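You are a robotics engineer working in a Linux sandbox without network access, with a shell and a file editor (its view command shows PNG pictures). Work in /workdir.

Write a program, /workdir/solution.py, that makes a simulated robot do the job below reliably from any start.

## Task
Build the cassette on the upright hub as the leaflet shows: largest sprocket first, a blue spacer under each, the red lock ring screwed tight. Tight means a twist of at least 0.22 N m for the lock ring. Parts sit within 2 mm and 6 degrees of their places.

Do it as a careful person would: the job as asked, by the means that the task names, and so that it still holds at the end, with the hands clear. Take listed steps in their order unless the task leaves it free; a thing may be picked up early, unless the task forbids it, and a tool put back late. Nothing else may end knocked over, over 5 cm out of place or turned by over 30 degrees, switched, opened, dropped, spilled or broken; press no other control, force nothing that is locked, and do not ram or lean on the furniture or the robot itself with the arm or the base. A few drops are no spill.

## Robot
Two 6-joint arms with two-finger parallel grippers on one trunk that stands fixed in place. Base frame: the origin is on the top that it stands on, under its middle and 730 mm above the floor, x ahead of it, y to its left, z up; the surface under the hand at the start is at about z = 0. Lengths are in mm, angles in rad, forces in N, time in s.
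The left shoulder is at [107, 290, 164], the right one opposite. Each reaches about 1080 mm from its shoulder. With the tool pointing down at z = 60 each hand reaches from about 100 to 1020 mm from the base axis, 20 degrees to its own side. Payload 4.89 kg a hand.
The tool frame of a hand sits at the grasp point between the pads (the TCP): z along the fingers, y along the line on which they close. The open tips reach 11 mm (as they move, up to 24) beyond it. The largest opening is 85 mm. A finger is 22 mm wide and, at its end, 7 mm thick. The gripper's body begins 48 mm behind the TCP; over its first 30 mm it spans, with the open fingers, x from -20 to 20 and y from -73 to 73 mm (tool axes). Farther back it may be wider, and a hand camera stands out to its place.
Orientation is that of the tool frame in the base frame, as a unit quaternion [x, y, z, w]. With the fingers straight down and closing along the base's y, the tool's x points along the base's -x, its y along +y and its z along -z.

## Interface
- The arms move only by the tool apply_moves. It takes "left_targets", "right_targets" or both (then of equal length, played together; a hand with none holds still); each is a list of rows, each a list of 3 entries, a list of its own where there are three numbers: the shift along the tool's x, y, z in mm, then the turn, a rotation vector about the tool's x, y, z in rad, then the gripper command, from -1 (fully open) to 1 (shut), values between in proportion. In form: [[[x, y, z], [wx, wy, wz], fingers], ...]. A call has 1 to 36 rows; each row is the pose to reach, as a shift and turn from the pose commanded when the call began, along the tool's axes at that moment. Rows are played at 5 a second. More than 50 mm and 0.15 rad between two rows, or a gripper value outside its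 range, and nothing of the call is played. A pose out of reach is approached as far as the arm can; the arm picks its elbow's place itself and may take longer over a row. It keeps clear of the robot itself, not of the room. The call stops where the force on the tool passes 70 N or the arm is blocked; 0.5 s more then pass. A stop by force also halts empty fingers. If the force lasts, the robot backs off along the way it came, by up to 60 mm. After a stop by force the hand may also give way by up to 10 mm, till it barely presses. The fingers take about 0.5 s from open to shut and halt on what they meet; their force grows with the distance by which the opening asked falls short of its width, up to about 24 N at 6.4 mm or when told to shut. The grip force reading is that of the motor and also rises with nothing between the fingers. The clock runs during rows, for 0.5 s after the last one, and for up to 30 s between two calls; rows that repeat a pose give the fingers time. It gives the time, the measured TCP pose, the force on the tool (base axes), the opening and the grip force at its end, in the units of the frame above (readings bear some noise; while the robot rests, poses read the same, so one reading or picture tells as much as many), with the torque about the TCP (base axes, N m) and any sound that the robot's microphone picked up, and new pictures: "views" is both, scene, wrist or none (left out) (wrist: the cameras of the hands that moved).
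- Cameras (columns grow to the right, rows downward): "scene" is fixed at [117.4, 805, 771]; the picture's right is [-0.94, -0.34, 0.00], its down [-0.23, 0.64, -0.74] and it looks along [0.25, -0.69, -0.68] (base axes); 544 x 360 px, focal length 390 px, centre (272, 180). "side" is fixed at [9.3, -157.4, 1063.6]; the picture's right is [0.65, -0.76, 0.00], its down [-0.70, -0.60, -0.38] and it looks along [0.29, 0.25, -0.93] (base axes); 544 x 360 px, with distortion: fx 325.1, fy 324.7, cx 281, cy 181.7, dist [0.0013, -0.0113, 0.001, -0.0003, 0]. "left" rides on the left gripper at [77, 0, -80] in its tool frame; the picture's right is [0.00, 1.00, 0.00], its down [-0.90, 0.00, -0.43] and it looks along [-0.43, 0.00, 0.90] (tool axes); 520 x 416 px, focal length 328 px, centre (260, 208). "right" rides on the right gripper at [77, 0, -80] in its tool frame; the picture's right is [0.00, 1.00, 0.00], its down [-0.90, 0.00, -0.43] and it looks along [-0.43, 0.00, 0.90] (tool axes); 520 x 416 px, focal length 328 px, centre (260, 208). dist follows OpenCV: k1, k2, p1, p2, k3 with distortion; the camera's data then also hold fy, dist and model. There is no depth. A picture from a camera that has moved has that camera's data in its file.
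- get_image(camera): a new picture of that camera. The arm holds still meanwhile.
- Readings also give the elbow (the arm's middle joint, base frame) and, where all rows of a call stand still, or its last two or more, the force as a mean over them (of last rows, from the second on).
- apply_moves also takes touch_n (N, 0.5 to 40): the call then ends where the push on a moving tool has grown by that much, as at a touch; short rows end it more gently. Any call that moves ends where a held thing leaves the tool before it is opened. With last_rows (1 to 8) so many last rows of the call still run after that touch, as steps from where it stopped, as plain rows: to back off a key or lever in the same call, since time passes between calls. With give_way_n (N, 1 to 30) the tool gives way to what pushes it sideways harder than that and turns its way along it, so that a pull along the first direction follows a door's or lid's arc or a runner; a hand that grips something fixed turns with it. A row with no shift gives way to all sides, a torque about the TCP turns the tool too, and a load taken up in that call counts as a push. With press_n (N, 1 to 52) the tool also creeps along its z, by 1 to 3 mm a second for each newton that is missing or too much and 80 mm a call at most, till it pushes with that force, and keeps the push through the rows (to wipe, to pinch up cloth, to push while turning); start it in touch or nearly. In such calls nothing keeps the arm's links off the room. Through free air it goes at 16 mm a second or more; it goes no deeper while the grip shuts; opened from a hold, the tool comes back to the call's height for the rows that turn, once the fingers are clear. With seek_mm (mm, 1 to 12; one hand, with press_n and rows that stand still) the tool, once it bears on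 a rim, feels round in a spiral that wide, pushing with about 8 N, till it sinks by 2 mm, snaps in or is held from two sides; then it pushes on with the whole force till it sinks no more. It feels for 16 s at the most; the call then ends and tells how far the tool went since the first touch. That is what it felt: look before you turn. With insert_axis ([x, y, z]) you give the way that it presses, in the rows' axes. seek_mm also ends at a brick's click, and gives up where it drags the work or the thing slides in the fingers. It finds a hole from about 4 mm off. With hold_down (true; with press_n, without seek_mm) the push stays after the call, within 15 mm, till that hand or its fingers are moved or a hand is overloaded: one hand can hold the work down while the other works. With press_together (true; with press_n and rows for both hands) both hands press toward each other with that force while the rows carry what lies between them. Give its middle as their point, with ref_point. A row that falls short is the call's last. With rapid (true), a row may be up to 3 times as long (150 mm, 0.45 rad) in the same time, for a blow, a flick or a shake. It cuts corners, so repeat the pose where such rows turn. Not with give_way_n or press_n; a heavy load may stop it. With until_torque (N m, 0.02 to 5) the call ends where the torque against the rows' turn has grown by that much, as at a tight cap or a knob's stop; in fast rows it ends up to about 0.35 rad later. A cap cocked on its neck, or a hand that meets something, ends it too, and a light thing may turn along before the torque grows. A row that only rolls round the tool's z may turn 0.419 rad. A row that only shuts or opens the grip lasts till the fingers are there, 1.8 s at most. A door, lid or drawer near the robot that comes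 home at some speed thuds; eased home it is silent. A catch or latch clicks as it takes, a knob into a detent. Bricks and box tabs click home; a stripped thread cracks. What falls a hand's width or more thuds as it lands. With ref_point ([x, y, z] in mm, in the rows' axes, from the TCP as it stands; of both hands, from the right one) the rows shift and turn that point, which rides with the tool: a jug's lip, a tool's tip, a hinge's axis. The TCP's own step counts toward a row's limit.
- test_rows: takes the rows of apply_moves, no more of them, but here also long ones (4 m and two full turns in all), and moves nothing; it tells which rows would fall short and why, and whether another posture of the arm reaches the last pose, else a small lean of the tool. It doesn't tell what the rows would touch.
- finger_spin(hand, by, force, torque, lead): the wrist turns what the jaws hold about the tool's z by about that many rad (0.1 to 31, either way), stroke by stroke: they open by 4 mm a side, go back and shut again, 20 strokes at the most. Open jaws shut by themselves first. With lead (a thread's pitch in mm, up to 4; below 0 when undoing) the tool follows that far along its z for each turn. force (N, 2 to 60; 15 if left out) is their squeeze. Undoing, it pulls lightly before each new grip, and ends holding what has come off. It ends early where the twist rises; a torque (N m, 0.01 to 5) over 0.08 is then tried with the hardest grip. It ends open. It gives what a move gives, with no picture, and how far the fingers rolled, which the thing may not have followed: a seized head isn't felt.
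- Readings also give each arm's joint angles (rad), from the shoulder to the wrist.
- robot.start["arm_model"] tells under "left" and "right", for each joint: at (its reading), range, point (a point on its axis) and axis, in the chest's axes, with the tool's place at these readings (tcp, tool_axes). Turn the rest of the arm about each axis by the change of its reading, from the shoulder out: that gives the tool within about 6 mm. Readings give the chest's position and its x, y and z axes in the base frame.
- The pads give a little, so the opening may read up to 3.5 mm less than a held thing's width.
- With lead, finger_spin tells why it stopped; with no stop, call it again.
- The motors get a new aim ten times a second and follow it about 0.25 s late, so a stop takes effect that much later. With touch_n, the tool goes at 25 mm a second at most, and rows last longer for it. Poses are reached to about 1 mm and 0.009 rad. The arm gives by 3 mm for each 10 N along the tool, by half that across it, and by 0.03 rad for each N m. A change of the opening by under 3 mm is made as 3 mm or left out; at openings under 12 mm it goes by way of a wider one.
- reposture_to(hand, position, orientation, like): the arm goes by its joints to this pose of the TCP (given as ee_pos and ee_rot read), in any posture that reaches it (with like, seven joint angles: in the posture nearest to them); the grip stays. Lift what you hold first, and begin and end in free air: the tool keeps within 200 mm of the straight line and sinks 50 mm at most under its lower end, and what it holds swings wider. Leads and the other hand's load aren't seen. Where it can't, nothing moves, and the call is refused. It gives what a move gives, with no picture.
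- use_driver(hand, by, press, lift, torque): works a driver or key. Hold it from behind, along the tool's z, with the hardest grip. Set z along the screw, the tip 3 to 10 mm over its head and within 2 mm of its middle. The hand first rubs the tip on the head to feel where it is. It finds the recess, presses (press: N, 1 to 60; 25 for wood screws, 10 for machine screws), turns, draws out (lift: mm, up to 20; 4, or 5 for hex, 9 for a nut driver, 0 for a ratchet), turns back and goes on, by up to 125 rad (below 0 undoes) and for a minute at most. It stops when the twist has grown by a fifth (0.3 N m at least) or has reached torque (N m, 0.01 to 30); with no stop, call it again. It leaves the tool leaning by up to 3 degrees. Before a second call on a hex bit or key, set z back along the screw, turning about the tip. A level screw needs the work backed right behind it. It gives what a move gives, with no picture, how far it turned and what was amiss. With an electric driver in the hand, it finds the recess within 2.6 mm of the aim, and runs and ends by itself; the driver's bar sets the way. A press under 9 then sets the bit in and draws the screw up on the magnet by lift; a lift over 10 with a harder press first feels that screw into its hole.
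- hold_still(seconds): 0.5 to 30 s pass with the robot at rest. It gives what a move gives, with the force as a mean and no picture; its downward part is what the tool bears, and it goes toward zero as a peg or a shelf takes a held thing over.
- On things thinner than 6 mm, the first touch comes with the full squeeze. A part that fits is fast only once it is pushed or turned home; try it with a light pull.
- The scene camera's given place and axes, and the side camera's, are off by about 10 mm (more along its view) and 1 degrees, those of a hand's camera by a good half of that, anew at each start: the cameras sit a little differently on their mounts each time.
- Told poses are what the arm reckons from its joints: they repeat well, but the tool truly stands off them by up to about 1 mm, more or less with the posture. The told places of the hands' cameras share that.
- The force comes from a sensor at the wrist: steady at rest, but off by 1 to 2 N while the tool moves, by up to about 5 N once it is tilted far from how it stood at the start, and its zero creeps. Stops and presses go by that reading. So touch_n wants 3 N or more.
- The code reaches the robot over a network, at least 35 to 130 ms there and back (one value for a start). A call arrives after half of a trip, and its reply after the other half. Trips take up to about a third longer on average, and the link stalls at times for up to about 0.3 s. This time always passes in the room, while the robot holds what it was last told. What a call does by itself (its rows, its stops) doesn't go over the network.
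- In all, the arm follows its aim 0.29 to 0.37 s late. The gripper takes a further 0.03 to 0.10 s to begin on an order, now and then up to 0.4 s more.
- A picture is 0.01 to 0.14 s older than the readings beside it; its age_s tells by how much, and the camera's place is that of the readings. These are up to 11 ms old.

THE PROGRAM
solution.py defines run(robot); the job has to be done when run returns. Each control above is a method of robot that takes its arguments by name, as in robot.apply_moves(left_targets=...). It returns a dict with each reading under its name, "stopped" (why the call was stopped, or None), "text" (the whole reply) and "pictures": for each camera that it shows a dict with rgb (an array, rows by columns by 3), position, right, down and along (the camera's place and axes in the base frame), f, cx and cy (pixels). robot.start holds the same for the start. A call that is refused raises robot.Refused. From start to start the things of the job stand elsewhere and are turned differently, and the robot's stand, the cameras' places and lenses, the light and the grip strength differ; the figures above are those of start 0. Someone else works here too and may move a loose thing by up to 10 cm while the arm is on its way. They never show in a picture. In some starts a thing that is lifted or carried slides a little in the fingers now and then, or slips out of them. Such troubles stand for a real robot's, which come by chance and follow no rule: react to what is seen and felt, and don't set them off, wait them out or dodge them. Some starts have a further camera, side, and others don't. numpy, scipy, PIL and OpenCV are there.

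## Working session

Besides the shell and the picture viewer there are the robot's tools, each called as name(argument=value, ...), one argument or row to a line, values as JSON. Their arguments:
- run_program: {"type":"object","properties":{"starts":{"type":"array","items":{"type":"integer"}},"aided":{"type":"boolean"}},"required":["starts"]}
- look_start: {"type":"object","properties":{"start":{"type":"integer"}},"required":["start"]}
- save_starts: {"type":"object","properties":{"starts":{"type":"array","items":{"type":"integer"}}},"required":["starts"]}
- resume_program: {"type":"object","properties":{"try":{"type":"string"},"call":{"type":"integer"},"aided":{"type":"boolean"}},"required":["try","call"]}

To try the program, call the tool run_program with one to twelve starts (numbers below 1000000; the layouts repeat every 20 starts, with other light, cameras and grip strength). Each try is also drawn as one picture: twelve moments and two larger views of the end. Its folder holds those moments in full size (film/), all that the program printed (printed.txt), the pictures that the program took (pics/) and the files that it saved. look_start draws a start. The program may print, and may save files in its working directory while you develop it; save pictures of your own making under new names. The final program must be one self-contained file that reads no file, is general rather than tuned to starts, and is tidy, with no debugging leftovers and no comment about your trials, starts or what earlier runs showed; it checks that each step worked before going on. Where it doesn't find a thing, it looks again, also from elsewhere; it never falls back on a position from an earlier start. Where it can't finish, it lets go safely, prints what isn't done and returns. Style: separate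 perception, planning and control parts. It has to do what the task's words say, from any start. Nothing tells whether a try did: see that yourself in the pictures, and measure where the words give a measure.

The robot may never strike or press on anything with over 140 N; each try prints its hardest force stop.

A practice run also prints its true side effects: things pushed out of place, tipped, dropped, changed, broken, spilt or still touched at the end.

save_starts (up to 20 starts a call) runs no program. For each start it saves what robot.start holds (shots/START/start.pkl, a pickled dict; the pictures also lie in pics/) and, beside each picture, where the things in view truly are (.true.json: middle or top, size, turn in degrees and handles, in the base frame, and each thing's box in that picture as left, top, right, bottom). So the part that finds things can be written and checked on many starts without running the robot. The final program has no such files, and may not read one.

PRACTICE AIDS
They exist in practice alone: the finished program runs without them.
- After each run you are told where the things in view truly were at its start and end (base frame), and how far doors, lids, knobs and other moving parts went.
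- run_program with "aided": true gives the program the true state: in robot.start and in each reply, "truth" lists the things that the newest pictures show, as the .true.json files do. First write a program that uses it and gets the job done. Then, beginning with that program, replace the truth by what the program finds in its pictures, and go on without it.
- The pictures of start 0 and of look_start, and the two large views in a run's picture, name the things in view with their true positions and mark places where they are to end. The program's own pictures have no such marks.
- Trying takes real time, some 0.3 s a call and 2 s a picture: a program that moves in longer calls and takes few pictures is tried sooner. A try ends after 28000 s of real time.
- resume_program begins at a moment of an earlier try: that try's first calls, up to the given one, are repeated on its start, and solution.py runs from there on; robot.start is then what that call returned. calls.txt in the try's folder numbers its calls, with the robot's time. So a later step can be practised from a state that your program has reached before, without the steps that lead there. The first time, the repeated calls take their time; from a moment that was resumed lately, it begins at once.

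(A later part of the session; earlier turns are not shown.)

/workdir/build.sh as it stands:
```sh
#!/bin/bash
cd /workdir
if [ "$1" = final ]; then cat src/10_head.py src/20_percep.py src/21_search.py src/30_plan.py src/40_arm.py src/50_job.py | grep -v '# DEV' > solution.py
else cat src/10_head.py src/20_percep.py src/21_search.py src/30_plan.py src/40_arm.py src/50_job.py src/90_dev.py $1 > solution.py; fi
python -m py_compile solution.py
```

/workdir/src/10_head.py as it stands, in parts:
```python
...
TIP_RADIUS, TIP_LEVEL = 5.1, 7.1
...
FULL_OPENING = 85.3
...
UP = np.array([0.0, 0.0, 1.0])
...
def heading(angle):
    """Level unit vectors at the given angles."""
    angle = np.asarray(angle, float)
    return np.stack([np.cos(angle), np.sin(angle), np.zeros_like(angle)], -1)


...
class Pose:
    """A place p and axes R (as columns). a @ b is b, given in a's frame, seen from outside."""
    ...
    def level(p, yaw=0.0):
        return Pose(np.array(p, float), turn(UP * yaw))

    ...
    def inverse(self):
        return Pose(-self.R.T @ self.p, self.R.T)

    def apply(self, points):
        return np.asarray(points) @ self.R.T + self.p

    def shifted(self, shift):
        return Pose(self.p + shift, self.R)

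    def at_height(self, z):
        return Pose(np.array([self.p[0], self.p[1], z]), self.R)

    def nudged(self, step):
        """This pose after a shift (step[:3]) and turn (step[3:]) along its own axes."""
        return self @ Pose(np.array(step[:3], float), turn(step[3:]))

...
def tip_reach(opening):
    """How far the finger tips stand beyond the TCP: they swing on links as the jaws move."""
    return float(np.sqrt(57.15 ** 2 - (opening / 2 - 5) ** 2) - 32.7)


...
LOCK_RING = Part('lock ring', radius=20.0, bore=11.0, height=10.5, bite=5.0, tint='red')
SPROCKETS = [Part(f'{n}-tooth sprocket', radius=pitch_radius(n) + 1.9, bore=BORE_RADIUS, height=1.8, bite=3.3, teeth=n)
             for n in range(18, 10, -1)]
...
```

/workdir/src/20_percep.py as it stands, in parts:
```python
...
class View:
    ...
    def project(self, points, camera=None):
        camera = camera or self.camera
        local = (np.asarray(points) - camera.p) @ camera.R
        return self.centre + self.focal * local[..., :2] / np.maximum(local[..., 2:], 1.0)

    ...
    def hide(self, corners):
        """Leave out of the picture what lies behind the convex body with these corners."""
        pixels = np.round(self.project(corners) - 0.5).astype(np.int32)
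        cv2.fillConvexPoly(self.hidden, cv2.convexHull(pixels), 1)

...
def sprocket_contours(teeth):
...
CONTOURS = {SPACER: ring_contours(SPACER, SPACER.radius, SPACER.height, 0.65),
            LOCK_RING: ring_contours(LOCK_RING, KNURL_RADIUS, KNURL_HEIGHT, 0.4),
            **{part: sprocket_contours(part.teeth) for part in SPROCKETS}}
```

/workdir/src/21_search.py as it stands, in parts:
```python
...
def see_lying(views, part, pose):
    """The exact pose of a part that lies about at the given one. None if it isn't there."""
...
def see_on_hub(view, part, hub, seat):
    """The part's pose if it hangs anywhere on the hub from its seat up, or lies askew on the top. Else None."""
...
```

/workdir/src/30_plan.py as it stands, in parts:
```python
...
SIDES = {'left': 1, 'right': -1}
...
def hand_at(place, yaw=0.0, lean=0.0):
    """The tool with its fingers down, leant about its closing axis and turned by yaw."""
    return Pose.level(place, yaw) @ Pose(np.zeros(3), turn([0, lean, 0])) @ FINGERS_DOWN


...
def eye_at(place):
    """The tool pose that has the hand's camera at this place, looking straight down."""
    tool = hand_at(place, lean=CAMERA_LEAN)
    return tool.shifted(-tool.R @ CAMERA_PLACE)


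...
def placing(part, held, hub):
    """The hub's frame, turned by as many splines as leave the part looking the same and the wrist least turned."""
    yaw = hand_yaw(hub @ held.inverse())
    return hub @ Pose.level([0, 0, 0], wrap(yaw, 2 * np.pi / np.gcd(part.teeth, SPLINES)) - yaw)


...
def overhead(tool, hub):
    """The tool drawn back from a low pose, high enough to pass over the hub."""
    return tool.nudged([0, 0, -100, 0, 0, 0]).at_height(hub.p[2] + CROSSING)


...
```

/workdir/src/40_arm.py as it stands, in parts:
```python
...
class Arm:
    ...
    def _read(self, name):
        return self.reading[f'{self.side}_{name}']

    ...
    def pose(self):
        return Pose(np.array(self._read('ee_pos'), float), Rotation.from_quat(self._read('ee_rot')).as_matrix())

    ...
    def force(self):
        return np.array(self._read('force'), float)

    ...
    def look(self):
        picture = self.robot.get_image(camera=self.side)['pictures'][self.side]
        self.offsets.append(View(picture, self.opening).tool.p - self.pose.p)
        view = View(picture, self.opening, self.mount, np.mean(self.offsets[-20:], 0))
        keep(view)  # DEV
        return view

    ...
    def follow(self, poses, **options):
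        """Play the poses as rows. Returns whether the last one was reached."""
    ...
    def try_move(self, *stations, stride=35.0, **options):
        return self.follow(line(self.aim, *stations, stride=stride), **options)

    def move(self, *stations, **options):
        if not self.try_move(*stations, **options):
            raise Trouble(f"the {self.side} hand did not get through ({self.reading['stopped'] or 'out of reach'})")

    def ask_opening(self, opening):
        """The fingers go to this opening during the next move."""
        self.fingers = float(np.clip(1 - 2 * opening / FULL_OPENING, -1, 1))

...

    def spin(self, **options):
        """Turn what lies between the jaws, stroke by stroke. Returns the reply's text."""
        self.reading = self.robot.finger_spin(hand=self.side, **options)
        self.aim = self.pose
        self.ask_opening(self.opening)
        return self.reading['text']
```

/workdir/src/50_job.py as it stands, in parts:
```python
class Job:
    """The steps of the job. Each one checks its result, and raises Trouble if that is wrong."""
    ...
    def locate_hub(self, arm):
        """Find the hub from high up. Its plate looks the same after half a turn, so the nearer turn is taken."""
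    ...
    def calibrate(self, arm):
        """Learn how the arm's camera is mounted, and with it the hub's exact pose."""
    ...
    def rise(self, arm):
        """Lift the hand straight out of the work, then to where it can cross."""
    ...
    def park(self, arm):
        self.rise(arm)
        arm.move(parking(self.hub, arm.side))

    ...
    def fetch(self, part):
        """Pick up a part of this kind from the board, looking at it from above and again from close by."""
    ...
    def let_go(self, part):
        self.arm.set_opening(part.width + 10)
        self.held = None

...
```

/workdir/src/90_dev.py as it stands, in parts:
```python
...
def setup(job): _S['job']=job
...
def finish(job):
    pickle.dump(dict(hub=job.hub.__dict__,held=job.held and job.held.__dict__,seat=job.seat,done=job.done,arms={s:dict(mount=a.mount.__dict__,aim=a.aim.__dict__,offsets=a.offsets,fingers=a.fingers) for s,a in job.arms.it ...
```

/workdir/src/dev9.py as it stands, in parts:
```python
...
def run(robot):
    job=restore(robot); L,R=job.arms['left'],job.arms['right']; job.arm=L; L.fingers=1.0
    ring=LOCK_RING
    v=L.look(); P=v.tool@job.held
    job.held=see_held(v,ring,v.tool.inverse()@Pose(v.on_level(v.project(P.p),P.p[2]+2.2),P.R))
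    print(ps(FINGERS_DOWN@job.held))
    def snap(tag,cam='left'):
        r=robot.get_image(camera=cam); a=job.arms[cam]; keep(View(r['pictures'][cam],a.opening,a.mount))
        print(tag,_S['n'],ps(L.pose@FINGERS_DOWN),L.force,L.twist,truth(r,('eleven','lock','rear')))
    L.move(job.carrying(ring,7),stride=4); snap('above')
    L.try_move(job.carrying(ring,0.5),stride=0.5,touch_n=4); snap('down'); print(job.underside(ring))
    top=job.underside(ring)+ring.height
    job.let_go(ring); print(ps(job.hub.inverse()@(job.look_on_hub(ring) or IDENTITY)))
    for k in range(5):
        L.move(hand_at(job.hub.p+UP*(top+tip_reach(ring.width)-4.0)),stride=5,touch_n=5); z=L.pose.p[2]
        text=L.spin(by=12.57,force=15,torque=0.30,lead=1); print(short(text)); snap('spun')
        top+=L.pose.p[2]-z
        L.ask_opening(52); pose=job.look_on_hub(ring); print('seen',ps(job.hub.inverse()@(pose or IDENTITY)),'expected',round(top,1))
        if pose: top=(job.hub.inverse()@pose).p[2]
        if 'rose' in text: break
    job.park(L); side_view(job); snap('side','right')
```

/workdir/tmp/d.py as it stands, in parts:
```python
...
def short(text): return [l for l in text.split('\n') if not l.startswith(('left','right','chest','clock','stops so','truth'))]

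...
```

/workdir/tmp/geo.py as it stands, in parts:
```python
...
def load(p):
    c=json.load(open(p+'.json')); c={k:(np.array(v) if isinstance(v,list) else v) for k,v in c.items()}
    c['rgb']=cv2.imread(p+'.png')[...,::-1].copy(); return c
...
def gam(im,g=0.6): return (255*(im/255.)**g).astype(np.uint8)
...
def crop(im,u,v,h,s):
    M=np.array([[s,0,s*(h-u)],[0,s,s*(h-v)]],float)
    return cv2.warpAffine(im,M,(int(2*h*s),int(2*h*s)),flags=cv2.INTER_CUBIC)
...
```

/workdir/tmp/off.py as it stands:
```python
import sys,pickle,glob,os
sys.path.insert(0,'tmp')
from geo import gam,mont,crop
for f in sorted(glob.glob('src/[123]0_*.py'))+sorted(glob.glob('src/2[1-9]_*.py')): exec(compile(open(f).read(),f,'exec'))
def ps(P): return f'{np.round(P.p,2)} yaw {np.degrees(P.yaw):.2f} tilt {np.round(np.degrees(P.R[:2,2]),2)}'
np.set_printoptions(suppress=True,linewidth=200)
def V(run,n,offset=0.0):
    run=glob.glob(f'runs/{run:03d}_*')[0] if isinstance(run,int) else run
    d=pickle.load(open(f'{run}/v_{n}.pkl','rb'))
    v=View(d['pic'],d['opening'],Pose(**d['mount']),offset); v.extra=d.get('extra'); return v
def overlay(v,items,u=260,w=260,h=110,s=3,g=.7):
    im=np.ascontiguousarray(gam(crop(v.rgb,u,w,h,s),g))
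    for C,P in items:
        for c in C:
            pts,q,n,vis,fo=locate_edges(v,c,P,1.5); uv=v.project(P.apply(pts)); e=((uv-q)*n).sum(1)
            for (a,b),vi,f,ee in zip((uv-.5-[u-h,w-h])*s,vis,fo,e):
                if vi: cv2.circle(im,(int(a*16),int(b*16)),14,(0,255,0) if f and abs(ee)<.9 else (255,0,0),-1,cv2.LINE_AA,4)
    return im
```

resume_program(
  try="017_start0",
  call=598,
  aided=true,
)

```text
start 0: the program crashed; ended at 1030 s after 19 calls; force stops 0; side effects: none; picture: runs/020_start0/film.png
truly, at the start (base frame, mm): cassette spacer middle [220.0, 235.0, 26.0], turned -90.0 degrees; eighteen tooth sprocket middle [417.0, -40.0, 25.0], turned -90.0 degrees; cassette spacer middle [220.0, 325.0, 26.0], turned -90.0 degrees; seventeen tooth sprocket middle [213.0, -145.0, 25.0], turned -73.0 degrees; cassette spacer middle [220.0, 415.0, 26.0], turned -90.0 degrees; sixteen tooth sprocket middle [417.0, -250.0, 25.0], turned -56.0 degrees; cassette spacer middle [315.0, 235.0, 26.0], turned -90.0 degrees; fifteen tooth sprocket middle [315.0, -145.0, 25.0], turned -39.0 degrees; cassette spacer middle [315.0, 325.0, 26.0], turned -90.0 degrees; fourteen tooth sprocket middle [417.0, -145.0, 25.0], turned -22.0 degrees; cassette spacer middle [315.0, 415.0, 26.0], turned -90.0 degrees; thirteen tooth sprocket middle [213.0, -40.0, 25.0], turned -5.0 degrees; cassette spacer middle [410.0, 235.0, 26.0], turned -90.0 degrees; twelve tooth sprocket middle [315.0, -250.0, 25.0], turned 12.0 degrees; cassette spacer middle [410.0, 325.0, 26.0], turned -90.0 degrees; eleven tooth sprocket middle [315.0, -40.0, 25.0], turned 29.0 degrees
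truly, at the end (base frame, mm): eighteen tooth sprocket middle [335.0, 95.0, 100.0], turned -90.0 degrees; seventeen tooth sprocket middle [335.0, 95.0, 105.0], turned -90.0 degrees; sixteen tooth sprocket middle [335.0, 95.0, 109.0], turned -90.0 degrees; fifteen tooth sprocket middle [335.0, 95.0, 114.0], turned -90.0 degrees; fourteen tooth sprocket middle [335.0, 95.0, 119.0], turned -90.0 degrees; thirteen tooth sprocket middle [335.0, 95.0, 124.0], turned -90.0 degrees; cassette spacer middle [335.0, 95.0, 131.0], turned 70.0 degrees; twelve tooth sprocket middle [335.0, 95.0, 129.0], turned 30.0 degrees; eleven tooth sprocket middle [335.0, 95.0, 134.0], turned -90.0 degrees; lock ring middle [335.0, 95.0, 137.0], turned 146.0 degrees; rear hub middle [335.0, 95.0, 76.0], turned -90.0 degrees; cassette parts board middle [315.0, 95.0, 13.0], turned -90.0 degrees; cassette leaflet middle [587.0, 92.0, 133.0], turned -89.0 degrees
[-1.7, -0.1, -15.7] y0.1 t[-0.1, -0.1]
above 2 [336.9, 95.0, 166.1] y-10.0 t[0.1, 0.2] [0.7 0.2 0.4] 0.01 [('eleven', [335.0, 95.0, 134.0], -90.0, 0, [133.0, 135.0]), ('lock r', [335.0, 95.0, 145.0], 144.0, 0, [140.0, 151.0]), ('rear h', [335.0, 95.0, 76.0], -90.0, 0, [12.0, 140.0])]
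down 3 [336.5, 94.9, 162.6] y-10.1 t[0.2, 0.2] [-1.1  0.1  1. ] -0.02 [('eleven', [335.0, 95.0, 134.0], -90.0, 0, [133.0, 135.0]), ('lock r', [335.0, 95.0, 141.0], 144.0, 0, [136.0, 147.0]), ('rear h', [335.0, 95.0, 76.0], -90.0, 0, [12.0, 140.0])]
3.2693645779698386
[-0.0, -0.2, 13.4] y0.1 t[-0.6, 0.9]
['fingers rolled: 12.566', 'strokes: 5']
spun 5 [335.0, 95.1, 162.9] y-179.5 t[0.2, 0.1] [1.4 0.6 0.3] -0.01 [('eleven', [335.0, 95.0, 134.0], -90.0, 0, [133.0, 135.0]), ('lock r', [335.0, 95.0, 139.0], 146.0, 0, [134.0, 145.0]), ('rear h', [335.0, 95.0, 76.0], -90.0, 0, [12.0, 140.0])]
seen [-0.2, 0.3, 11.9] y0.1 t[-1.0, -2.4] expected 11.7
['fingers rolled: 12.566', 'strokes: 5']
spun 7 [335.3, 95.4, 162.0] y180.0 t[0.2, 0.3] [ 1.2  0.1 -0.2] -0.01 [('eleven', [335.0, 95.0, 134.0], -90.0, 0, [133.0, 135.0]), ('lock r', [335.0, 95.0, 137.0], 146.0, 0, [132.0, 143.0]), ('rear h', [335.0, 95.0, 76.0], -90.0, 0, [12.0, 140.0])]
seen [-0.1, 0.0, 9.2] y-0.0 t[-0.5, -0.9] expected 9.9
Traceback (most recent call last):
  File "solution.py", line 1161, in run
    L.move(hand_at(job.hub.p+UP*(top+tip_reach(ring.width)-4.0)),stride=5,touch_n=5); z=L.pose.p[2]
    ~~~~~~^^^^^^^^^^^^^^^^^^^^^^^^^^^^^^^^^^^^^^^^^^^^^^^^^^^^^^^^^^^^^^^^^^^^^^^^^^
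  File "solution.py", line 777, in move
    raise Trouble(f"the {self.side} hand did not get through ({self.reading['stopped'] or 'out of reach'})")
<run_path>.Trouble: the left hand did not get through (out of reach)
```

```bash
cd /workdir
python - <<'E'
p='src/40_arm.py'; s=open(p).read()
old=s[s.index('    def spin('):]
new='''    def spin(self, **options):
        """Turn what lies between the jaws, stroke by stroke, and unwind the wrist. Returns the reply's text."""
        wrist = self._read('joint angles')[-1]
        self.reading = self.robot.finger_spin(hand=self.side, **options)
        text, wound = self.reading['text'], self._read('joint angles')[-1] - wrist
        self.aim = self.pose
        self.ask_opening(self.opening + 4)
        self.move(*(self.aim.nudged([0, 0, -2 * k, 0, 0, -wound * k / 3]) for k in (0, 1, 2, 3)))
        return text
'''
open(p,'w').write(s.replace(old,new))
p='src/dev9.py'; s=open(p).read()
s=s.replace("print(short(text)); snap('spun')","print(short(text),L.opening,L.reading['left_joint angles']); snap('spun')").replace("top+=L.pose.p[2]-z","top+=L.pose.p[2]-6-z").replace("by=12.57","by=[25,20,6,6,6][k]")
open(p,'w').write(s)
E
cat src/st17.py src/dev9.py > tmp/d.py; ./build.sh tmp/d.py
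```

```text
(no output)
```

resume_program(
  try="017_start0",
  call=598,
  aided=true,
)

```text
start 0: the program crashed; ended at 1000 s after 11 calls; force stops 0; side effects: none; picture: runs/021_start0/film.png
truly, at the start (base frame, mm): cassette spacer middle [220.0, 235.0, 26.0], turned -90.0 degrees; eighteen tooth sprocket middle [417.0, -40.0, 25.0], turned -90.0 degrees; cassette spacer middle [220.0, 325.0, 26.0], turned -90.0 degrees; seventeen tooth sprocket middle [213.0, -145.0, 25.0], turned -73.0 degrees; cassette spacer middle [220.0, 415.0, 26.0], turned -90.0 degrees; sixteen tooth sprocket middle [417.0, -250.0, 25.0], turned -56.0 degrees; cassette spacer middle [315.0, 235.0, 26.0], turned -90.0 degrees; fifteen tooth sprocket middle [315.0, -145.0, 25.0], turned -39.0 degrees; cassette spacer middle [315.0, 325.0, 26.0], turned -90.0 degrees; fourteen tooth sprocket middle [417.0, -145.0, 25.0], turned -22.0 degrees; cassette spacer middle [315.0, 415.0, 26.0], turned -90.0 degrees; thirteen tooth sprocket middle [213.0, -40.0, 25.0], turned -5.0 degrees; cassette spacer middle [410.0, 235.0, 26.0], turned -90.0 degrees; twelve tooth sprocket middle [315.0, -250.0, 25.0], turned 12.0 degrees; cassette spacer middle [410.0, 325.0, 26.0], turned -90.0 degrees; eleven tooth sprocket middle [315.0, -40.0, 25.0], turned 29.0 degrees
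truly, at the end (base frame, mm): eighteen tooth sprocket middle [335.0, 95.0, 100.0], turned -90.0 degrees; seventeen tooth sprocket middle [335.0, 95.0, 105.0], turned -90.0 degrees; sixteen tooth sprocket middle [335.0, 95.0, 109.0], turned -90.0 degrees; fifteen tooth sprocket middle [335.0, 95.0, 114.0], turned -90.0 degrees; fourteen tooth sprocket middle [335.0, 95.0, 119.0], turned -90.0 degrees; thirteen tooth sprocket middle [335.0, 95.0, 124.0], turned -90.0 degrees; cassette spacer middle [335.0, 95.0, 131.0], turned 70.0 degrees; twelve tooth sprocket middle [335.0, 95.0, 129.0], turned 30.0 degrees; eleven tooth sprocket middle [335.0, 95.0, 134.0], turned -90.0 degrees; lock ring middle [335.0, 95.0, 138.0], turned 146.0 degrees; rear hub middle [335.0, 95.0, 76.0], turned -90.0 degrees; cassette parts board middle [315.0, 95.0, 13.0], turned -90.0 degrees; cassette leaflet middle [587.0, 92.0, 133.0], turned -89.0 degrees
[-1.7, -0.1, -15.7] y0.1 t[-0.1, -0.1]
above 2 [336.9, 95.0, 166.1] y-10.0 t[0.1, 0.2] [0.7 0.2 0.4] 0.01 [('eleven', [335.0, 95.0, 134.0], -90.0, 0, [133.0, 135.0]), ('lock r', [335.0, 95.0, 145.0], 144.0, 0, [140.0, 151.0]), ('rear h', [335.0, 95.0, 76.0], -90.0, 0, [12.0, 140.0])]
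down 3 [336.5, 94.9, 162.6] y-10.1 t[0.2, 0.2] [-1.1  0.1  1. ] -0.02 [('eleven', [335.0, 95.0, 134.0], -90.0, 0, [133.0, 135.0]), ('lock r', [335.0, 95.0, 141.0], 144.0, 0, [136.0, 147.0]), ('rear h', [335.0, 95.0, 76.0], -90.0, 0, [12.0, 140.0])]
3.2693645779698386
[-0.0, -0.2, 13.4] y0.1 t[-0.6, 0.9]
Traceback (most recent call last):
  File "solution.py", line 1165, in run
    text=L.spin(by=[25,20,6,6,6][k],force=15,torque=0.30,lead=1); print(short(text),L.opening,L.reading['left_joint angles']); snap('spun')
  File "solution.py", line 794, in spin
    self.move(*(self.aim.nudged([0, 0, -2 * k, 0, 0, -wound * k / 3]) for k in (0, 1, 2, 3)))
    ~~~~~~~~~^^^^^^^^^^^^^^^^^^^^^^^^^^^^^^^^^^^^^^^^^^^^^^^^^^^^^^^^^^^^^^^^^^^^^^^^^^^^^^^^
  File "solution.py", line 777, in move
    raise Trouble(f"the {self.side} hand did not get through ({self.reading['stopped'] or 'out of reach'})")
<run_path>.Trouble: the left hand did not get through (out of reach)
```

```bash
cd /workdir; cat runs/021_start0/trace.txt | cut -c1-250; cat runs/021_start0/calls.txt | tail -5; ls runs/021_start0 runs/021_start0/pics; tail -12 src/40_arm.py
```

```text
[927 #16 v2] stop left [336.5, 94.9, 162.6] y-10.1 t[0.2, 0.2] [-1.1  0.1  1. ] stopped in row 10 (left hand): the force on the tool changed by as much as was asked; the commanded pose now lies on the row's line, as far along as the tool got
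[930 #16 v4] hub [335.3, 95.1, 133.3] y-89.8 t[-0.0, -0.0] [48 36 48 48 72] [48 12 44 32 10]
[930 #16 v4] on hub [-0.2, -0.4, 13.3] y0.0 t[-0.6, 0.9] want 7.4 [[72 56]] [[66 35]]
[1000 #16 v4] stop left [334.6, 93.9, 163.0] y153.3 t[0.1, 0.1] [1.2 0.8 0.2] None
605 930.0 s apply_moves
606 930.1 s get_image
607 931.5 s apply_moves
608 998.0 s finger_spin
609 1000.2 s apply_moves
runs/021_start0:
calls.txt
film
film.png
pics
printed.txt
solution.py
trace.txt
v_1.pkl
v_2.pkl
v_3.pkl
v_4.pkl

runs/021_start0/pics:
649_left.json
649_left.png
650_left.json
650_left.png
652_left.json
652_left.png
654_left.json
654_left.png
657_left.json
657_left.png
        self.ask_opening(opening)
        self.follow([self.aim] * 2)

    def spin(self, **options):
        """Turn what lies between the jaws, stroke by stroke, and unwind the wrist. Returns the reply's text."""
        wrist = self._read('joint angles')[-1]
        self.reading = self.robot.finger_spin(hand=self.side, **options)
        text, wound = self.reading['text'], self._read('joint angles')[-1] - wrist
        self.aim = self.pose
        self.ask_opening(self.opening + 4)
        self.move(*(self.aim.nudged([0, 0, -2 * k, 0, 0, -wound * k / 3]) for k in (0, 1, 2, 3)))
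        return text
```

```bash
cd /workdir && python - <<'E'
import pickle
s=pickle.load(open('shots/0/start.pkl','rb'))
m=s['arm_model']['left']
print(type(m))
for k,v in (m.items() if isinstance(m,dict) else enumerate(m)): print(k,v)
print([k for k in s if k!='pictures'])
E
```

```text
<class 'dict'>
at [-0.34837, 0.03944, 0.0, 1.71758, 1.75685, 1.57062, -0.34819]
range [[-2.96706, 2.96706], [-1.65806, 1.95477], [0.0, 0.0], [0.03491, 2.86234], [-1.15192, 4.76475], [-2.96706, 2.96706], [-3.05433, 3.05433]]
point [[60.0, 420.0, 0.0], [107.1, 290.3, 0.0], [107.1, 290.3, 0.0], [78.1, 419.1, 424.7], [440.2, 550.6, 352.1], [483.6, 431.2, 352.1], [577.6, 465.4, 252.1]]
axis [[0.0, 0.0, -1.0], [-0.3413, 0.9399, 0.0], [0.0, 0.0, 0.0], [-0.3413, 0.9399, 0.0], [0.3413, -0.9399, 0.0], [0.9399, 0.3413, -0.0002], [0.0001, 0.0003, 1.0]]
slides [False, False, False, False, False, False, False]
tcp [577.5, 465.3, 110.0]
tool_axes [[-1.0, -0.0001, 0.0001], [-0.0001, 1.0, -0.0003], [-0.0001, -0.0003, -1.0]]
['stopped', 'text', 'clock', 'left_ee_pos', 'left_ee_rot', 'left_force', 'left_wrist_torque', 'left_grip_width', 'left_finger_force', 'left_joint angles', 'left_elbow', 'right_ee_pos', 'right_ee_rot', 'right_force', 'right_wrist_torque', 'right_grip_width', 'right_finger_force', 'right_joint angles', 'right_elbow', 'chest position', 'chest axes', 'arm_model']
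```

```bash
cd /workdir && sed -i 's/0, 0, -wound \* k \/ 3/0, 0, wound * k \/ 3/' src/40_arm.py && cat src/st17.py src/dev9.py > tmp/d.py; ./build.sh tmp/d.py
```

```text
(no output)
```

resume_program(
  try="017_start0",
  call=598,
  aided=true,
)

```text
start 0: the program ran to its end; ended at 1118 s after 32 calls; force stops 0; side effects: none; picture: runs/022_start0/film.png
truly, at the start (base frame, mm): cassette spacer middle [220.0, 235.0, 26.0], turned -90.0 degrees; eighteen tooth sprocket middle [417.0, -40.0, 25.0], turned -90.0 degrees; cassette spacer middle [220.0, 325.0, 26.0], turned -90.0 degrees; seventeen tooth sprocket middle [213.0, -145.0, 25.0], turned -73.0 degrees; cassette spacer middle [220.0, 415.0, 26.0], turned -90.0 degrees; sixteen tooth sprocket middle [417.0, -250.0, 25.0], turned -56.0 degrees; cassette spacer middle [315.0, 235.0, 26.0], turned -90.0 degrees; fifteen tooth sprocket middle [315.0, -145.0, 25.0], turned -39.0 degrees; cassette spacer middle [315.0, 325.0, 26.0], turned -90.0 degrees; fourteen tooth sprocket middle [417.0, -145.0, 25.0], turned -22.0 degrees; cassette spacer middle [315.0, 415.0, 26.0], turned -90.0 degrees; thirteen tooth sprocket middle [213.0, -40.0, 25.0], turned -5.0 degrees; cassette spacer middle [410.0, 235.0, 26.0], turned -90.0 degrees; twelve tooth sprocket middle [315.0, -250.0, 25.0], turned 12.0 degrees; cassette spacer middle [410.0, 325.0, 26.0], turned -90.0 degrees; eleven tooth sprocket middle [315.0, -40.0, 25.0], turned 29.0 degrees
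truly, at the end (base frame, mm): eighteen tooth sprocket middle [335.0, 95.0, 100.0], turned -90.0 degrees; seventeen tooth sprocket middle [335.0, 95.0, 105.0], turned -90.0 degrees; sixteen tooth sprocket middle [335.0, 95.0, 109.0], turned -90.0 degrees; cassette spacer middle [335.0, 95.0, 121.0], turned -100.0 degrees; fifteen tooth sprocket middle [335.0, 95.0, 114.0], turned -90.0 degrees; cassette spacer middle [335.0, 95.0, 117.0], turned -100.0 degrees; fourteen tooth sprocket middle [335.0, 95.0, 119.0], turned -90.0 degrees; cassette spacer middle [335.0, 95.0, 112.0], turned -100.0 degrees; thirteen tooth sprocket middle [335.0, 95.0, 124.0], turned -91.0 degrees; cassette spacer middle [335.0, 95.0, 131.0], turned 68.0 degrees; twelve tooth sprocket middle [335.0, 95.0, 129.0], turned 29.0 degrees; cassette spacer middle [335.0, 95.0, 126.0], turned -101.0 degrees; eleven tooth sprocket middle [335.0, 95.0, 134.0], turned -92.0 degrees; lock ring middle [335.0, 95.0, 135.0], turned 89.0 degrees; rear hub middle [335.0, 95.0, 76.0], turned -90.0 degrees; cassette parts board middle [315.0, 95.0, 13.0], turned -90.0 degrees
[-1.7, -0.1, -15.7] y0.1 t[-0.2, -0.1]
above 2 [336.9, 95.5, 166.6] y-10.0 t[0.1, 0.2] [0.9 0.4 0.3] 0.0 [('eleven', [335.0, 95.0, 134.0], -90.0, 0, [133.0, 135.0]), ('lock r', [336.0, 95.0, 146.0], 144.0, 0, [140.0, 151.0]), ('rear h', [335.0, 95.0, 76.0], -90.0, 0, [12.0, 140.0])]
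down 3 [336.6, 94.9, 162.5] y-10.0 t[0.2, 0.2] [ 0.3 -1.   0.3] 0.01 [('eleven', [335.0, 95.0, 134.0], -90.0, 0, [133.0, 135.0]), ('lock r', [335.0, 95.0, 141.0], 144.0, 0, [136.0, 147.0]), ('rear h', [335.0, 95.0, 76.0], -90.0, 0, [12.0, 140.0])]
3.1763518079192465
[0.1, -0.1, 13.4] y0.0 t[-0.5, 1.0]
['fingers rolled: 18.85', 'strokes: 7'] 62.6 [0.543, -0.117, 0.0, 2.154, 2.044, 1.56, 0.555]
spun 5 [334.1, 95.5, 168.7] y0.7 t[-0.0, 0.7] [ 1.2  0.5 -0.4] -0.01 [('eleven', [335.0, 95.0, 134.0], -90.0, 0, [133.0, 135.0]), ('lock r', [335.0, 95.0, 138.0], 146.0, 0, [133.0, 144.0]), ('rear h', [335.0, 95.0, 76.0], -90.0, 0, [12.0, 140.0])]
seen [0.1, -0.4, 10.7] y-0.0 t[0.1, 1.4] expected 10.2
['fingers rolled: 18.85', 'strokes: 7'] 62.6 [0.55, -0.105, 0.0, 2.149, 2.04, 1.573, 0.557]
spun 7 [334.8, 95.3, 165.7] y0.3 t[0.1, -0.2] [ 1.4  0.2 -0.7] -0.01 [('eleven', [335.0, 95.0, 134.0], -92.0, 0, [133.0, 135.0]), ('lock r', [335.0, 95.0, 135.0], 147.0, 0, [130.0, 141.0]), ('rear h', [335.0, 95.0, 76.0], -90.0, 0, [12.0, 140.0])]
seen [0.0, -0.2, 7.3] y-0.0 t[0.2, 0.9] expected 8.0
['fingers rolled: 0.785', 'strokes: 2', 'stopped: the twist at the wrist rose to the torque asked for'] 62.9 [0.548, -0.103, 0.0, 2.15, 2.044, 1.571, 0.552]
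spun 9 [334.9, 95.4, 164.5] y0.2 t[0.1, -0.1] [ 1.1  0.1 -0.6] -0.01 [('eleven', [335.0, 95.0, 134.0], -92.0, 0, [133.0, 134.0]), ('lock r', [335.0, 95.0, 135.0], 89.0, 0, [130.0, 140.0]), ('rear h', [335.0, 95.0, 76.0], -90.0, 0, [12.0, 140.0])]
seen [0.1, -0.2, 7.1] y-0.0 t[0.2, 0.8] expected 7.0
side 11 [390.9, 340.3, 274.6] y0.1 t[24.8, 0.2] [-0.6  0.3  1. ] 0.01 [('eleven', [335.0, 95.0, 134.0], -92.0, 0, [133.0, 134.0]), ('lock r', [335.0, 95.0, 135.0], 89.0, 0, [130.0, 140.0]), ('rear h', [335.0, 95.0, 76.0], -90.0, 0, [12.0, 140.0])]
```

```bash
cd /workdir && cat > tmp/a1.py <<'E'
trace=lambda *a:None
exec(open('tmp/off.py').read())
ims=[]
for n,h,s in ((11,50,6),(10,100,3)):
    v=V('runs/022_start0',n)
    hub=Pose(**v.extra['hub'])
    u,w=v.project(hub.p-UP*10)
    ims.append(gam(crop(v.rgb,int(u),int(w),h,s),0.7))
cv2.imwrite('tmp/o.png',np.hstack([np.rot90(ims[0]),ims[1]])[...,::-1])
v=V('runs/022_start0',10); hub=Pose(**v.extra['hub'])
v.hide(hub.apply(np.vstack([heading(np.arange(24)*np.pi/12)*20.5+UP*z for z in (1.4,7.4)])))
p=see_on_hub(v,SPROCKETS[-1],hub,-0.4); print(ps(hub.inverse()@p))
E
OMP_NUM_THREADS=1 python tmp/a1.py
```

```text
[0.13 0.08 1.12] yaw -1.55 tilt [ 0.2 -0. ]
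```

View /workdir/tmp/o.png

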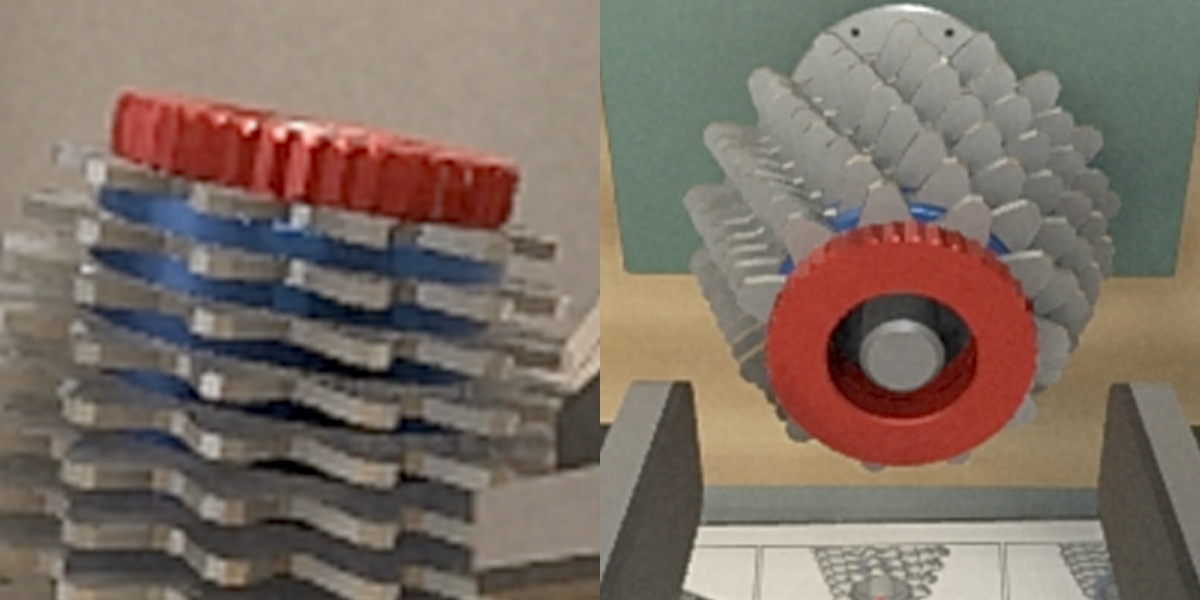

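```bash
cd /workdir && grep -h "mount" runs/017_start*/trace.txt | cut -c1-150; for s in 0 5 6; do echo == $s; grep -A2 " pick " runs/017_start$s/trace.txt | grep -E " pick | grip | stop " | sed 's/stopped in row.*as was asked.*/touch/; s/-tooth sprocket//' | cut -c1-120 | awk '/ pick /{printf "\n"} {sub(/^\[[^]]*\]/,""); printf "%s", $0}' | tail -n $([ $s = 0 ] && echo 12 || echo 12); echo; done
```

```text
[22 #0 v6] mount [335.1, 95.0, 133.6] y89.9 t[0.0, 0.0] 0.7 [-1.818 -3.025 -5.466 -0.    -0.002  0.005]
[38 #0 v11] mount [335.0, 95.1, 134.0] y-89.8 t[0.0, 0.0] 0.68 [-0.515 -2.66  -2.2    0.001  0.006 -0.008]
[22 #0 v6] mount [335.0, 93.9, 135.0] y89.6 t[0.0, 0.0] 0.63 [ 4.046  4.7   -2.481 -0.003 -0.001  0.003]
[38 #0 v11] mount [334.6, 95.3, 133.6] y-89.4 t[0.0, 0.0] 0.69 [-1.029 -1.074  0.098 -0.002  0.011 -0.014]
[21 #0 v6] mount [384.6, 95.2, 133.7] y89.6 t[0.0, 0.0] 0.67 [ 1.661 -4.833  8.058 -0.006 -0.002  0.008]
[37 #0 v11] mount [385.4, 95.2, 133.9] y-90.1 t[0.0, 0.0] 0.64 [-2.891 -0.029 -1.912 -0.001  0.003  0.006]
== 0
 pick 15 [315.1, -145.0, 25.4] y-39.1 t[0.0, 0.0] hand 27 0.0 grip 64.9 [-0.1  0.8  0. ] [-0.3  0.6 -0.5]
 pick spacer [315.3, 324.9, 26.7] y0.0 t[0.0, 0.0] hand 0 0.0 grip 40.8 [0.4 0.3 0.7] [-0.5 -0.  -0.2]
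 pick 14 [417.0, -145.0, 25.3] y-22.1 t[0.0, 0.0] hand 42 0.0 grip 60.9 [-0.2  0.6  0.3] [ 0.2  0.5 -0.5]
 pick spacer [315.3, 235.2, 26.5] y0.3 t[0.0, 0.0] hand 0 0.0 grip 40.8 [1.1 0.1 0.2] [-0.7 -0.2 -0.1]
 pick 13 [213.3, -40.2, 25.3] y-5.1 t[0.0, 0.0] hand 43 0.0 grip 56.8 [0.2 0.1 0.2] [-0.1  0.5  0.2]
 pick spacer [410.5, 324.9, 26.5] y-0.2 t[0.0, 0.0] hand 0 0.0 grip 40.8 [0.6 0.3 0.4] [-0.6  0.2  0.1]
 pick 12 [315.0, -250.2, 25.5] y-108.0 t[0.0, 0.0] hand -18 0.0 grip 52.7 [ 0.1 -0.9  0.5] [ 0.2  0.4 -0.5]
 pick spacer [410.1, 235.1, 27.3] y0.1 t[0.0, 0.0] hand 0 0.0 grip 6.5 [-3.1  2.8 14.1] [-0.7 -0.2 -4. ]
 pick spacer [410.6, 218.4, 23.8] y-0.2 t[2.3, -25.4] hand -90 0.46 stop left [411.1, 209.6, 41.0] y-89.7 t[2.2, -25.8] [ 1.1  2.1 -2.2] stopped in row 1 (left hand): the for grip 40.8 [ 1.1  2.1 -2.2] [-0.2 -0.3 -0. ]
 pick spacer [486.9, -104.6, 13.3] y-0.1 t[-32.2, -1.8] hand 0 0.6 grip 40.5 [ 0.9  0.2 -0.2] [-0.5 -0.2 -0. ]
 pick 11 [314.9, -40.0, 25.3] y29.0 t[0.0, 0.0] hand 70 0.0 grip 49.0 [-0.4  0.8 -0.4] [-0.9 -0.5  0.3]
 pick lock ring [465.0, 398.0, 20.6] y-0.0 t[0.0, 0.0] hand 0 0.0 grip 40.1 [1.3 0.7 0.5] [-0.1 -0.4 -0.2]
== 5
 pick spacer [219.6, 235.1, 26.5] y0.0 t[0.0, 0.0] hand 0 0.0 grip 40.8 [ 0.  -1.   0.3] [ 0.3 -0.1 -0.4]
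 pick 16 [416.1, -250.6, 26.8] y-56.4 t[0.0, 0.0] hand 11 0.0 grip 68.9 [-0.2  0.   0. ] [-0.  -0.2  0.5]
 pick spacer [314.6, 414.9, 26.8] y0.1 t[0.0, 0.0] hand 0 0.0 grip 40.8 [-0.3 -0.9  0. ] [-0.1 -0.1  0.4]
 pick 15 [314.6, -145.5, 26.8] y80.6 t[0.0, 0.0] hand 27 0.0 grip 64.8 [-0.4  0.   0.3] [-0.5  0.4  0.2]
 pick spacer [314.9, 324.9, 26.6] y0.0 t[0.0, 0.0] hand -1 0.0 grip 40.8 [-0.2 -0.5  0.7] [0.1 0.2 0.5]
 pick 14 [416.4, -145.6, 27.0] y-22.4 t[0.0, 0.0] hand 42 0.0 grip 0.0 [-4.7 -1.8 24.2] [-0.5 -0.2 -8.2]
 pick 14 [417.0, -145.0, 27.2] y-22.5 t[0.0, 0.0] hand 42 0.0 stop right [416.7, -144.3, 42.5] y42.2 t[-0.1, -0.1] [-0.6 -0.4  0.2] stopped in row 2 (right hand): the he grip 39.1 [-0.6 -0.4  0.2] [-0.2  0.8 -0.1]
 pick 14 [389.5, -95.4, 14.6] y80.9 t[0.0, 0.0] hand 94 0.0 stop right [389.6, -94.9, 35.9] y93.3 t[-0.1, 0.1] [-0.6 -0.2  0. ] stopped in row 2 (right hand): the forc grip 29.5 [-0.6 -0.2  0. ] [-0.5 -0.1 -6.2]
 pick 14 [411.9, -93.5, 15.5] y79.9 t[0.0, 0.0] hand 93 0.0 grip 0.0 [-3.9 -0.9 18. ] [-1.1 -0.8 -7.1]
 pick 14 [428.4, -91.2, 15.1] y76.4 t[0.0, 0.0] hand 89 0.0 grip 0.0 [-2.7  0.  18.6] [-1.4 -1.2 -7.6]
 pick 14 [445.4, -90.8, 15.4] y79.0 t[0.0, 0.0] hand 92 0.0 grip 1.9 [ 8.3 -0.9  9.4] [-0.1 -4.7 -5.8]
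 pick 14 [446.0, -94.1, 15.1] y86.1 t[0.0, 0.0] hand 99 0.0 grip 17.5 [-4.8 -0.4 14.1] [-0.5 -0.6 -6.1]
== 6
 pick spacer [365.1, 325.3, 27.1] y0.1 t[0.0, 0.0] hand 0 0.0 grip 40.9 [ 0.4 -0.2  0.5] [-0.1  0.7  0.7]
 pick 14 [466.5, -144.7, 26.2] y-22.4 t[0.0, 0.0] hand 42 0.0 grip 60.8 [0.2 0.1 1.1] [ 0.3  0.3 -0.3]
 pick spacer [365.4, 415.2, 26.7] y0.0 t[0.0, 0.0] hand 0 0.0 grip 40.9 [ 0.1 -0.1  0.2] [ 0.4 -0.1  1. ]
 pick 13 [262.4, -39.8, 26.0] y-5.5 t[0.0, 0.0] hand 43 0.0 grip 56.7 [0.1 0.1 1.2] [ 0.3 -0.4 -0.4] stop right [426.3, 58.4, 188.4] y-41.8 t[0.1, -0.0] [-0.3  0.4  0.7] stopped in row 12 (right hand): the h
 pick 13 [461.3, 10.8, 13.8] y178.9 t[0.0, 0.0] hand 130 0.0 grip 0.0 [ 3.8  3.8 14.8] [ 0.3 -3.5 -7.4]
 pick 13 [457.7, 7.4, 13.5] y-175.9 t[0.0, 0.0] hand 136 0.0 grip 0.0 [-1.8 -1.8 16.1] [ 0.4  0.  -6.2]
 pick 13 [458.2, 9.0, 14.1] y-174.6 t[0.0, 0.0] hand 137 0.0 grip 0.0 [ 3.8  2.3 11.7] [ 0.4 -2.3 -5.7]
 pick 13 [457.0, 7.9, 14.1] y-175.6 t[0.0, 0.0] hand 136 0.0 grip 0.0 [-4.1 -2.9 15.8] [-0.1  0.5 -5.5]
 pick 13 [457.7, 8.9, 13.8] y-175.6 t[0.0, 0.0] hand 136 0.0 grip 0.0 [ 2.5  2.8 12.3] [ 0.1 -2.5 -6. ]
 pick 13 [455.2, 7.3, 13.1] y-175.9 t[0.0, 0.0] hand 136 0.0 stop right [456.1, 7.3, 35.9] y135.5 t[-0.0, -0.1] [-0.5 -0.3  2.5] stopped in row 1 (right hand): the fo grip 0.0 [-0.5 -0.3  2.5] [ 0.7 -0.6 -6.7]
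 pick 13 [456.1, 7.6, 13.5] y-175.7 t[0.0, 0.0] hand 136 0.0 stop right [457.9, 9.4, 35.8] y136.0 t[-0.4, -0.4] [-1.7 -1.2  5.2] stopped in row 1 (right hand): the fo grip 0.0 [-1.7 -1.2  5.2] [ 0.1 -2.5 -6.2]
 pick 13 [456.9, 9.0, 13.7] y-176.6 t[0.0, 0.0] hand 135 0.0 grip 0.0 [ 3.4  4.1 15.1] [ 0. -4. -7.]
```

```bash
cd /workdir && cat > src/dev10.py <<'E'
def truth(r,names):
    return [(t['centre'],t['yaw'],t['tilt']) for t in (r.get('truth') or []) if t['name'].startswith(names)]
def touch(arm,place,opening,yaw=0):
    arm.ask_opening(opening)
    t=hand_at(np.array(place)+UP*tip_reach(opening),yaw)
    arm.move(t.shifted(UP*15),stride=20); arm.move(t.shifted(UP*5),stride=4,touch_n=5)
    arm.follow([arm.aim]*8,press_n=6)
    a=(round(arm.pose.p[2]-tip_reach(arm.opening),2),arm.opening,arm.force[2])
    arm.aim=arm.pose
    arm.follow([arm.aim]*8,press_n=20)
    print('touch',arm.side,place,opening,a,(round(arm.pose.p[2]-tip_reach(arm.opening),2),arm.opening,arm.force[2]))
    arm.aim=arm.pose; arm.move(t.shifted(UP*15),stride=5)
def run(robot):
    job=Job(robot); setup(job)
    for arm in job.arms.values():
        arm.ask_opening(FULL_OPENING); arm.move(arm.aim.at_height(max(arm.aim.p[2], 330)), eye_at([370, SIDES[arm.side] * 330, 380]))
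    job.locate_hub(job.arms['right'])
    for side in ('left','right'):
        arm=job.arms[side]; job.calibrate(arm); print(side,ps(job.hub))
        arm.move(hand_at(job.hub.p+UP*62))
        touch(arm,job.hub.p+UP*TIP_LEVEL,0); job.rise(arm)
        if side=='left': job.park(arm)
    spot=np.array([365,-92,12.])
    arm.move(overhead(hand_at(spot),job.hub))
    for w in (0,30): touch(arm,spot,w)
    job.rise(arm); spot=np.array([265,-92,12.]); arm.move(overhead(hand_at(spot),job.hub))
    for w in (57,80): touch(arm,spot,w)
    job.rise(arm)
    part=SPROCKETS[4]; job.arm=arm
    job.loose=[(part,Pose.level([417,-145,25.8],np.radians(-22)))]
    object.__setattr__(part,'bite',5.0); CONTOURS[part]=sprocket_contours(14)
    job.fetch(part)
    tool=placing(part,job.held,Pose.level([265,-92,13.8],0.3))@job.held.inverse()
    arm.move(overhead(tool,job.hub)); arm.try_move(tool.shifted(UP*30),tool,stride=8,touch_n=5); job.let_go(part); job.rise(arm)
    v=arm.look(); print(ps(see_lying([v],part,Pose.level([265,-92,13.8],0.3))))
    finish(job)
E
./build.sh src/dev10.py
```

```text
(no output)
```

run_program(
  starts=[5],
  aided=true,
)

```text
start 5: the program crashed; ended at 22 s after 15 calls; force stops 2, the hardest at 106 N; side effects: none; picture: runs/023_start5/film.png
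truly, at the start (base frame, mm): cassette spacer middle [220.0, 235.0, 26.0], turned -90.0 degrees; eighteen tooth sprocket middle [417.0, -40.0, 25.0], turned -90.0 degrees; cassette spacer middle [220.0, 325.0, 26.0], turned -90.0 degrees; seventeen tooth sprocket middle [213.0, -145.0, 25.0], turned -73.0 degrees; cassette spacer middle [220.0, 415.0, 26.0], turned -90.0 degrees; sixteen tooth sprocket middle [417.0, -250.0, 25.0], turned -56.0 degrees; cassette spacer middle [315.0, 235.0, 26.0], turned -90.0 degrees; fifteen tooth sprocket middle [315.0, -145.0, 25.0], turned -39.0 degrees; cassette spacer middle [315.0, 325.0, 26.0], turned -90.0 degrees; fourteen tooth sprocket middle [417.0, -145.0, 25.0], turned -22.0 degrees; cassette spacer middle [315.0, 415.0, 26.0], turned -90.0 degrees; thirteen tooth sprocket middle [213.0, -40.0, 25.0], turned -5.0 degrees; twelve tooth sprocket middle [315.0, -250.0, 25.0], turned 12.0 degrees; cassette spacer middle [410.0, 325.0, 26.0], turned -90.0 degrees; eleven tooth sprocket middle [315.0, -40.0, 25.0], turned 29.0 degrees; lock ring middle [401.0, 499.0, 15.0], turned 137.0 degrees
truly, at the end (base frame, mm): cassette spacer middle [220.0, 235.0, 26.0], turned -90.0 degrees; eighteen tooth sprocket middle [417.0, -40.0, 25.0], turned -90.0 degrees; cassette spacer middle [220.0, 325.0, 26.0], turned -90.0 degrees; seventeen tooth sprocket middle [213.0, -145.0, 25.0], turned -73.0 degrees; cassette spacer middle [220.0, 415.0, 26.0], turned -90.0 degrees; sixteen tooth sprocket middle [417.0, -250.0, 25.0], turned -56.0 degrees; cassette spacer middle [315.0, 235.0, 26.0], turned -90.0 degrees; fifteen tooth sprocket middle [315.0, -145.0, 25.0], turned -39.0 degrees; cassette spacer middle [315.0,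 325.0, 26.0], turned -90.0 degrees; fourteen tooth sprocket middle [417.0, -145.0, 25.0], turned -22.0 degrees; cassette spacer middle [315.0, 415.0, 26.0], turned -90.0 degrees; thirteen tooth sprocket middle [213.0, -40.0, 25.0], turned -5.0 degrees; cassette spacer middle [410.0, 235.0, 26.0], turned -90.0 degrees; twelve tooth sprocket middle [315.0, -250.0, 25.0], turned 12.0 degrees; cassette spacer middle [410.0, 325.0, 26.0], turned -90.0 degrees; eleven tooth sprocket middle [315.0, -40.0, 25.0], turned 29.0 degrees
Traceback (most recent call last):
  File "solution.py", line 1148, in run
    arm=job.arms[side]; job.calibrate(arm); print(side,ps(job.hub))
                        ~~~~~~~~~~~~~^^^^^
  File "solution.py", line 845, in calibrate
    self.locate_hub(arm)
    ~~~~~~~~~~~~~~~^^^^^
  File "solution.py", line 833, in locate_hub
    raise Trouble('the hub is not to be seen')
<run_path>.Trouble: the hub is not to be seen
```

```bash
cd /workdir && cut -c1-260 runs/023_start5/trace.txt | head -20
```

```text
[11 #0 v1] stop left [376.0, 157.6, 205.2] y0.4 t[24.8, 1.9] [ 1.3 10.8  1.2] None
[12 #0 v1] stop left [374.7, 155.7, 204.0] y2.1 t[24.2, 2.8] [ 1.9 12.5  2. ] None
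[13 #0 v1] stop left [374.8, 155.7, 204.0] y2.1 t[24.1, 2.8] [ 1.6 12.5  1.9] None
[14 #0 v1] stop left [374.8, 155.7, 204.0] y2.1 t[24.1, 2.8] [ 1.8 12.1  2.2] None
[14 #0 v1] stop left [374.7, 155.7, 204.0] y2.1 t[24.1, 2.8] [ 1.6 12.4  1.9] None
[16 #0 v1] stop left [369.2, 141.5, 222.2] y4.5 t[26.6, 5.6] [  3.7  41.5 -29.8] None
[17 #0 v1] stop left [369.3, 141.4, 222.4] y4.5 t[26.6, 5.6] [  3.8  41.2 -29.4] None
[18 #0 v1] stop left [369.3, 141.0, 222.1] y4.4 t[26.7, 5.7] [  4.7  42.  -29.6] None
[19 #0 v1] stop left [407.0, 201.6, 312.5] y-3.4 t[21.8, -7.2] [-1.4 -0.4 -1.5] None
[21 #0 v1] stop left [426.1, 174.0, 308.6] y-4.2 t[21.7, -1.6] [ 2.6 11.1 -2.4] stopped in row 4 (right hand): the force on the tool passed its limit at 82 N (the readings are from after the stop) (hand on the other arm); the commanded pose is now the measured
[22 #0 v1] stop left [405.9, 151.8, 305.5] y1.6 t[23.2, 2.2] [-1.7  6.3 -0.8] stopped in row 4 (right hand): the force on the tool passed its limit at 106 N (the readings are from after the stop) (hand on the other arm); the commanded pose is now the measured 
```

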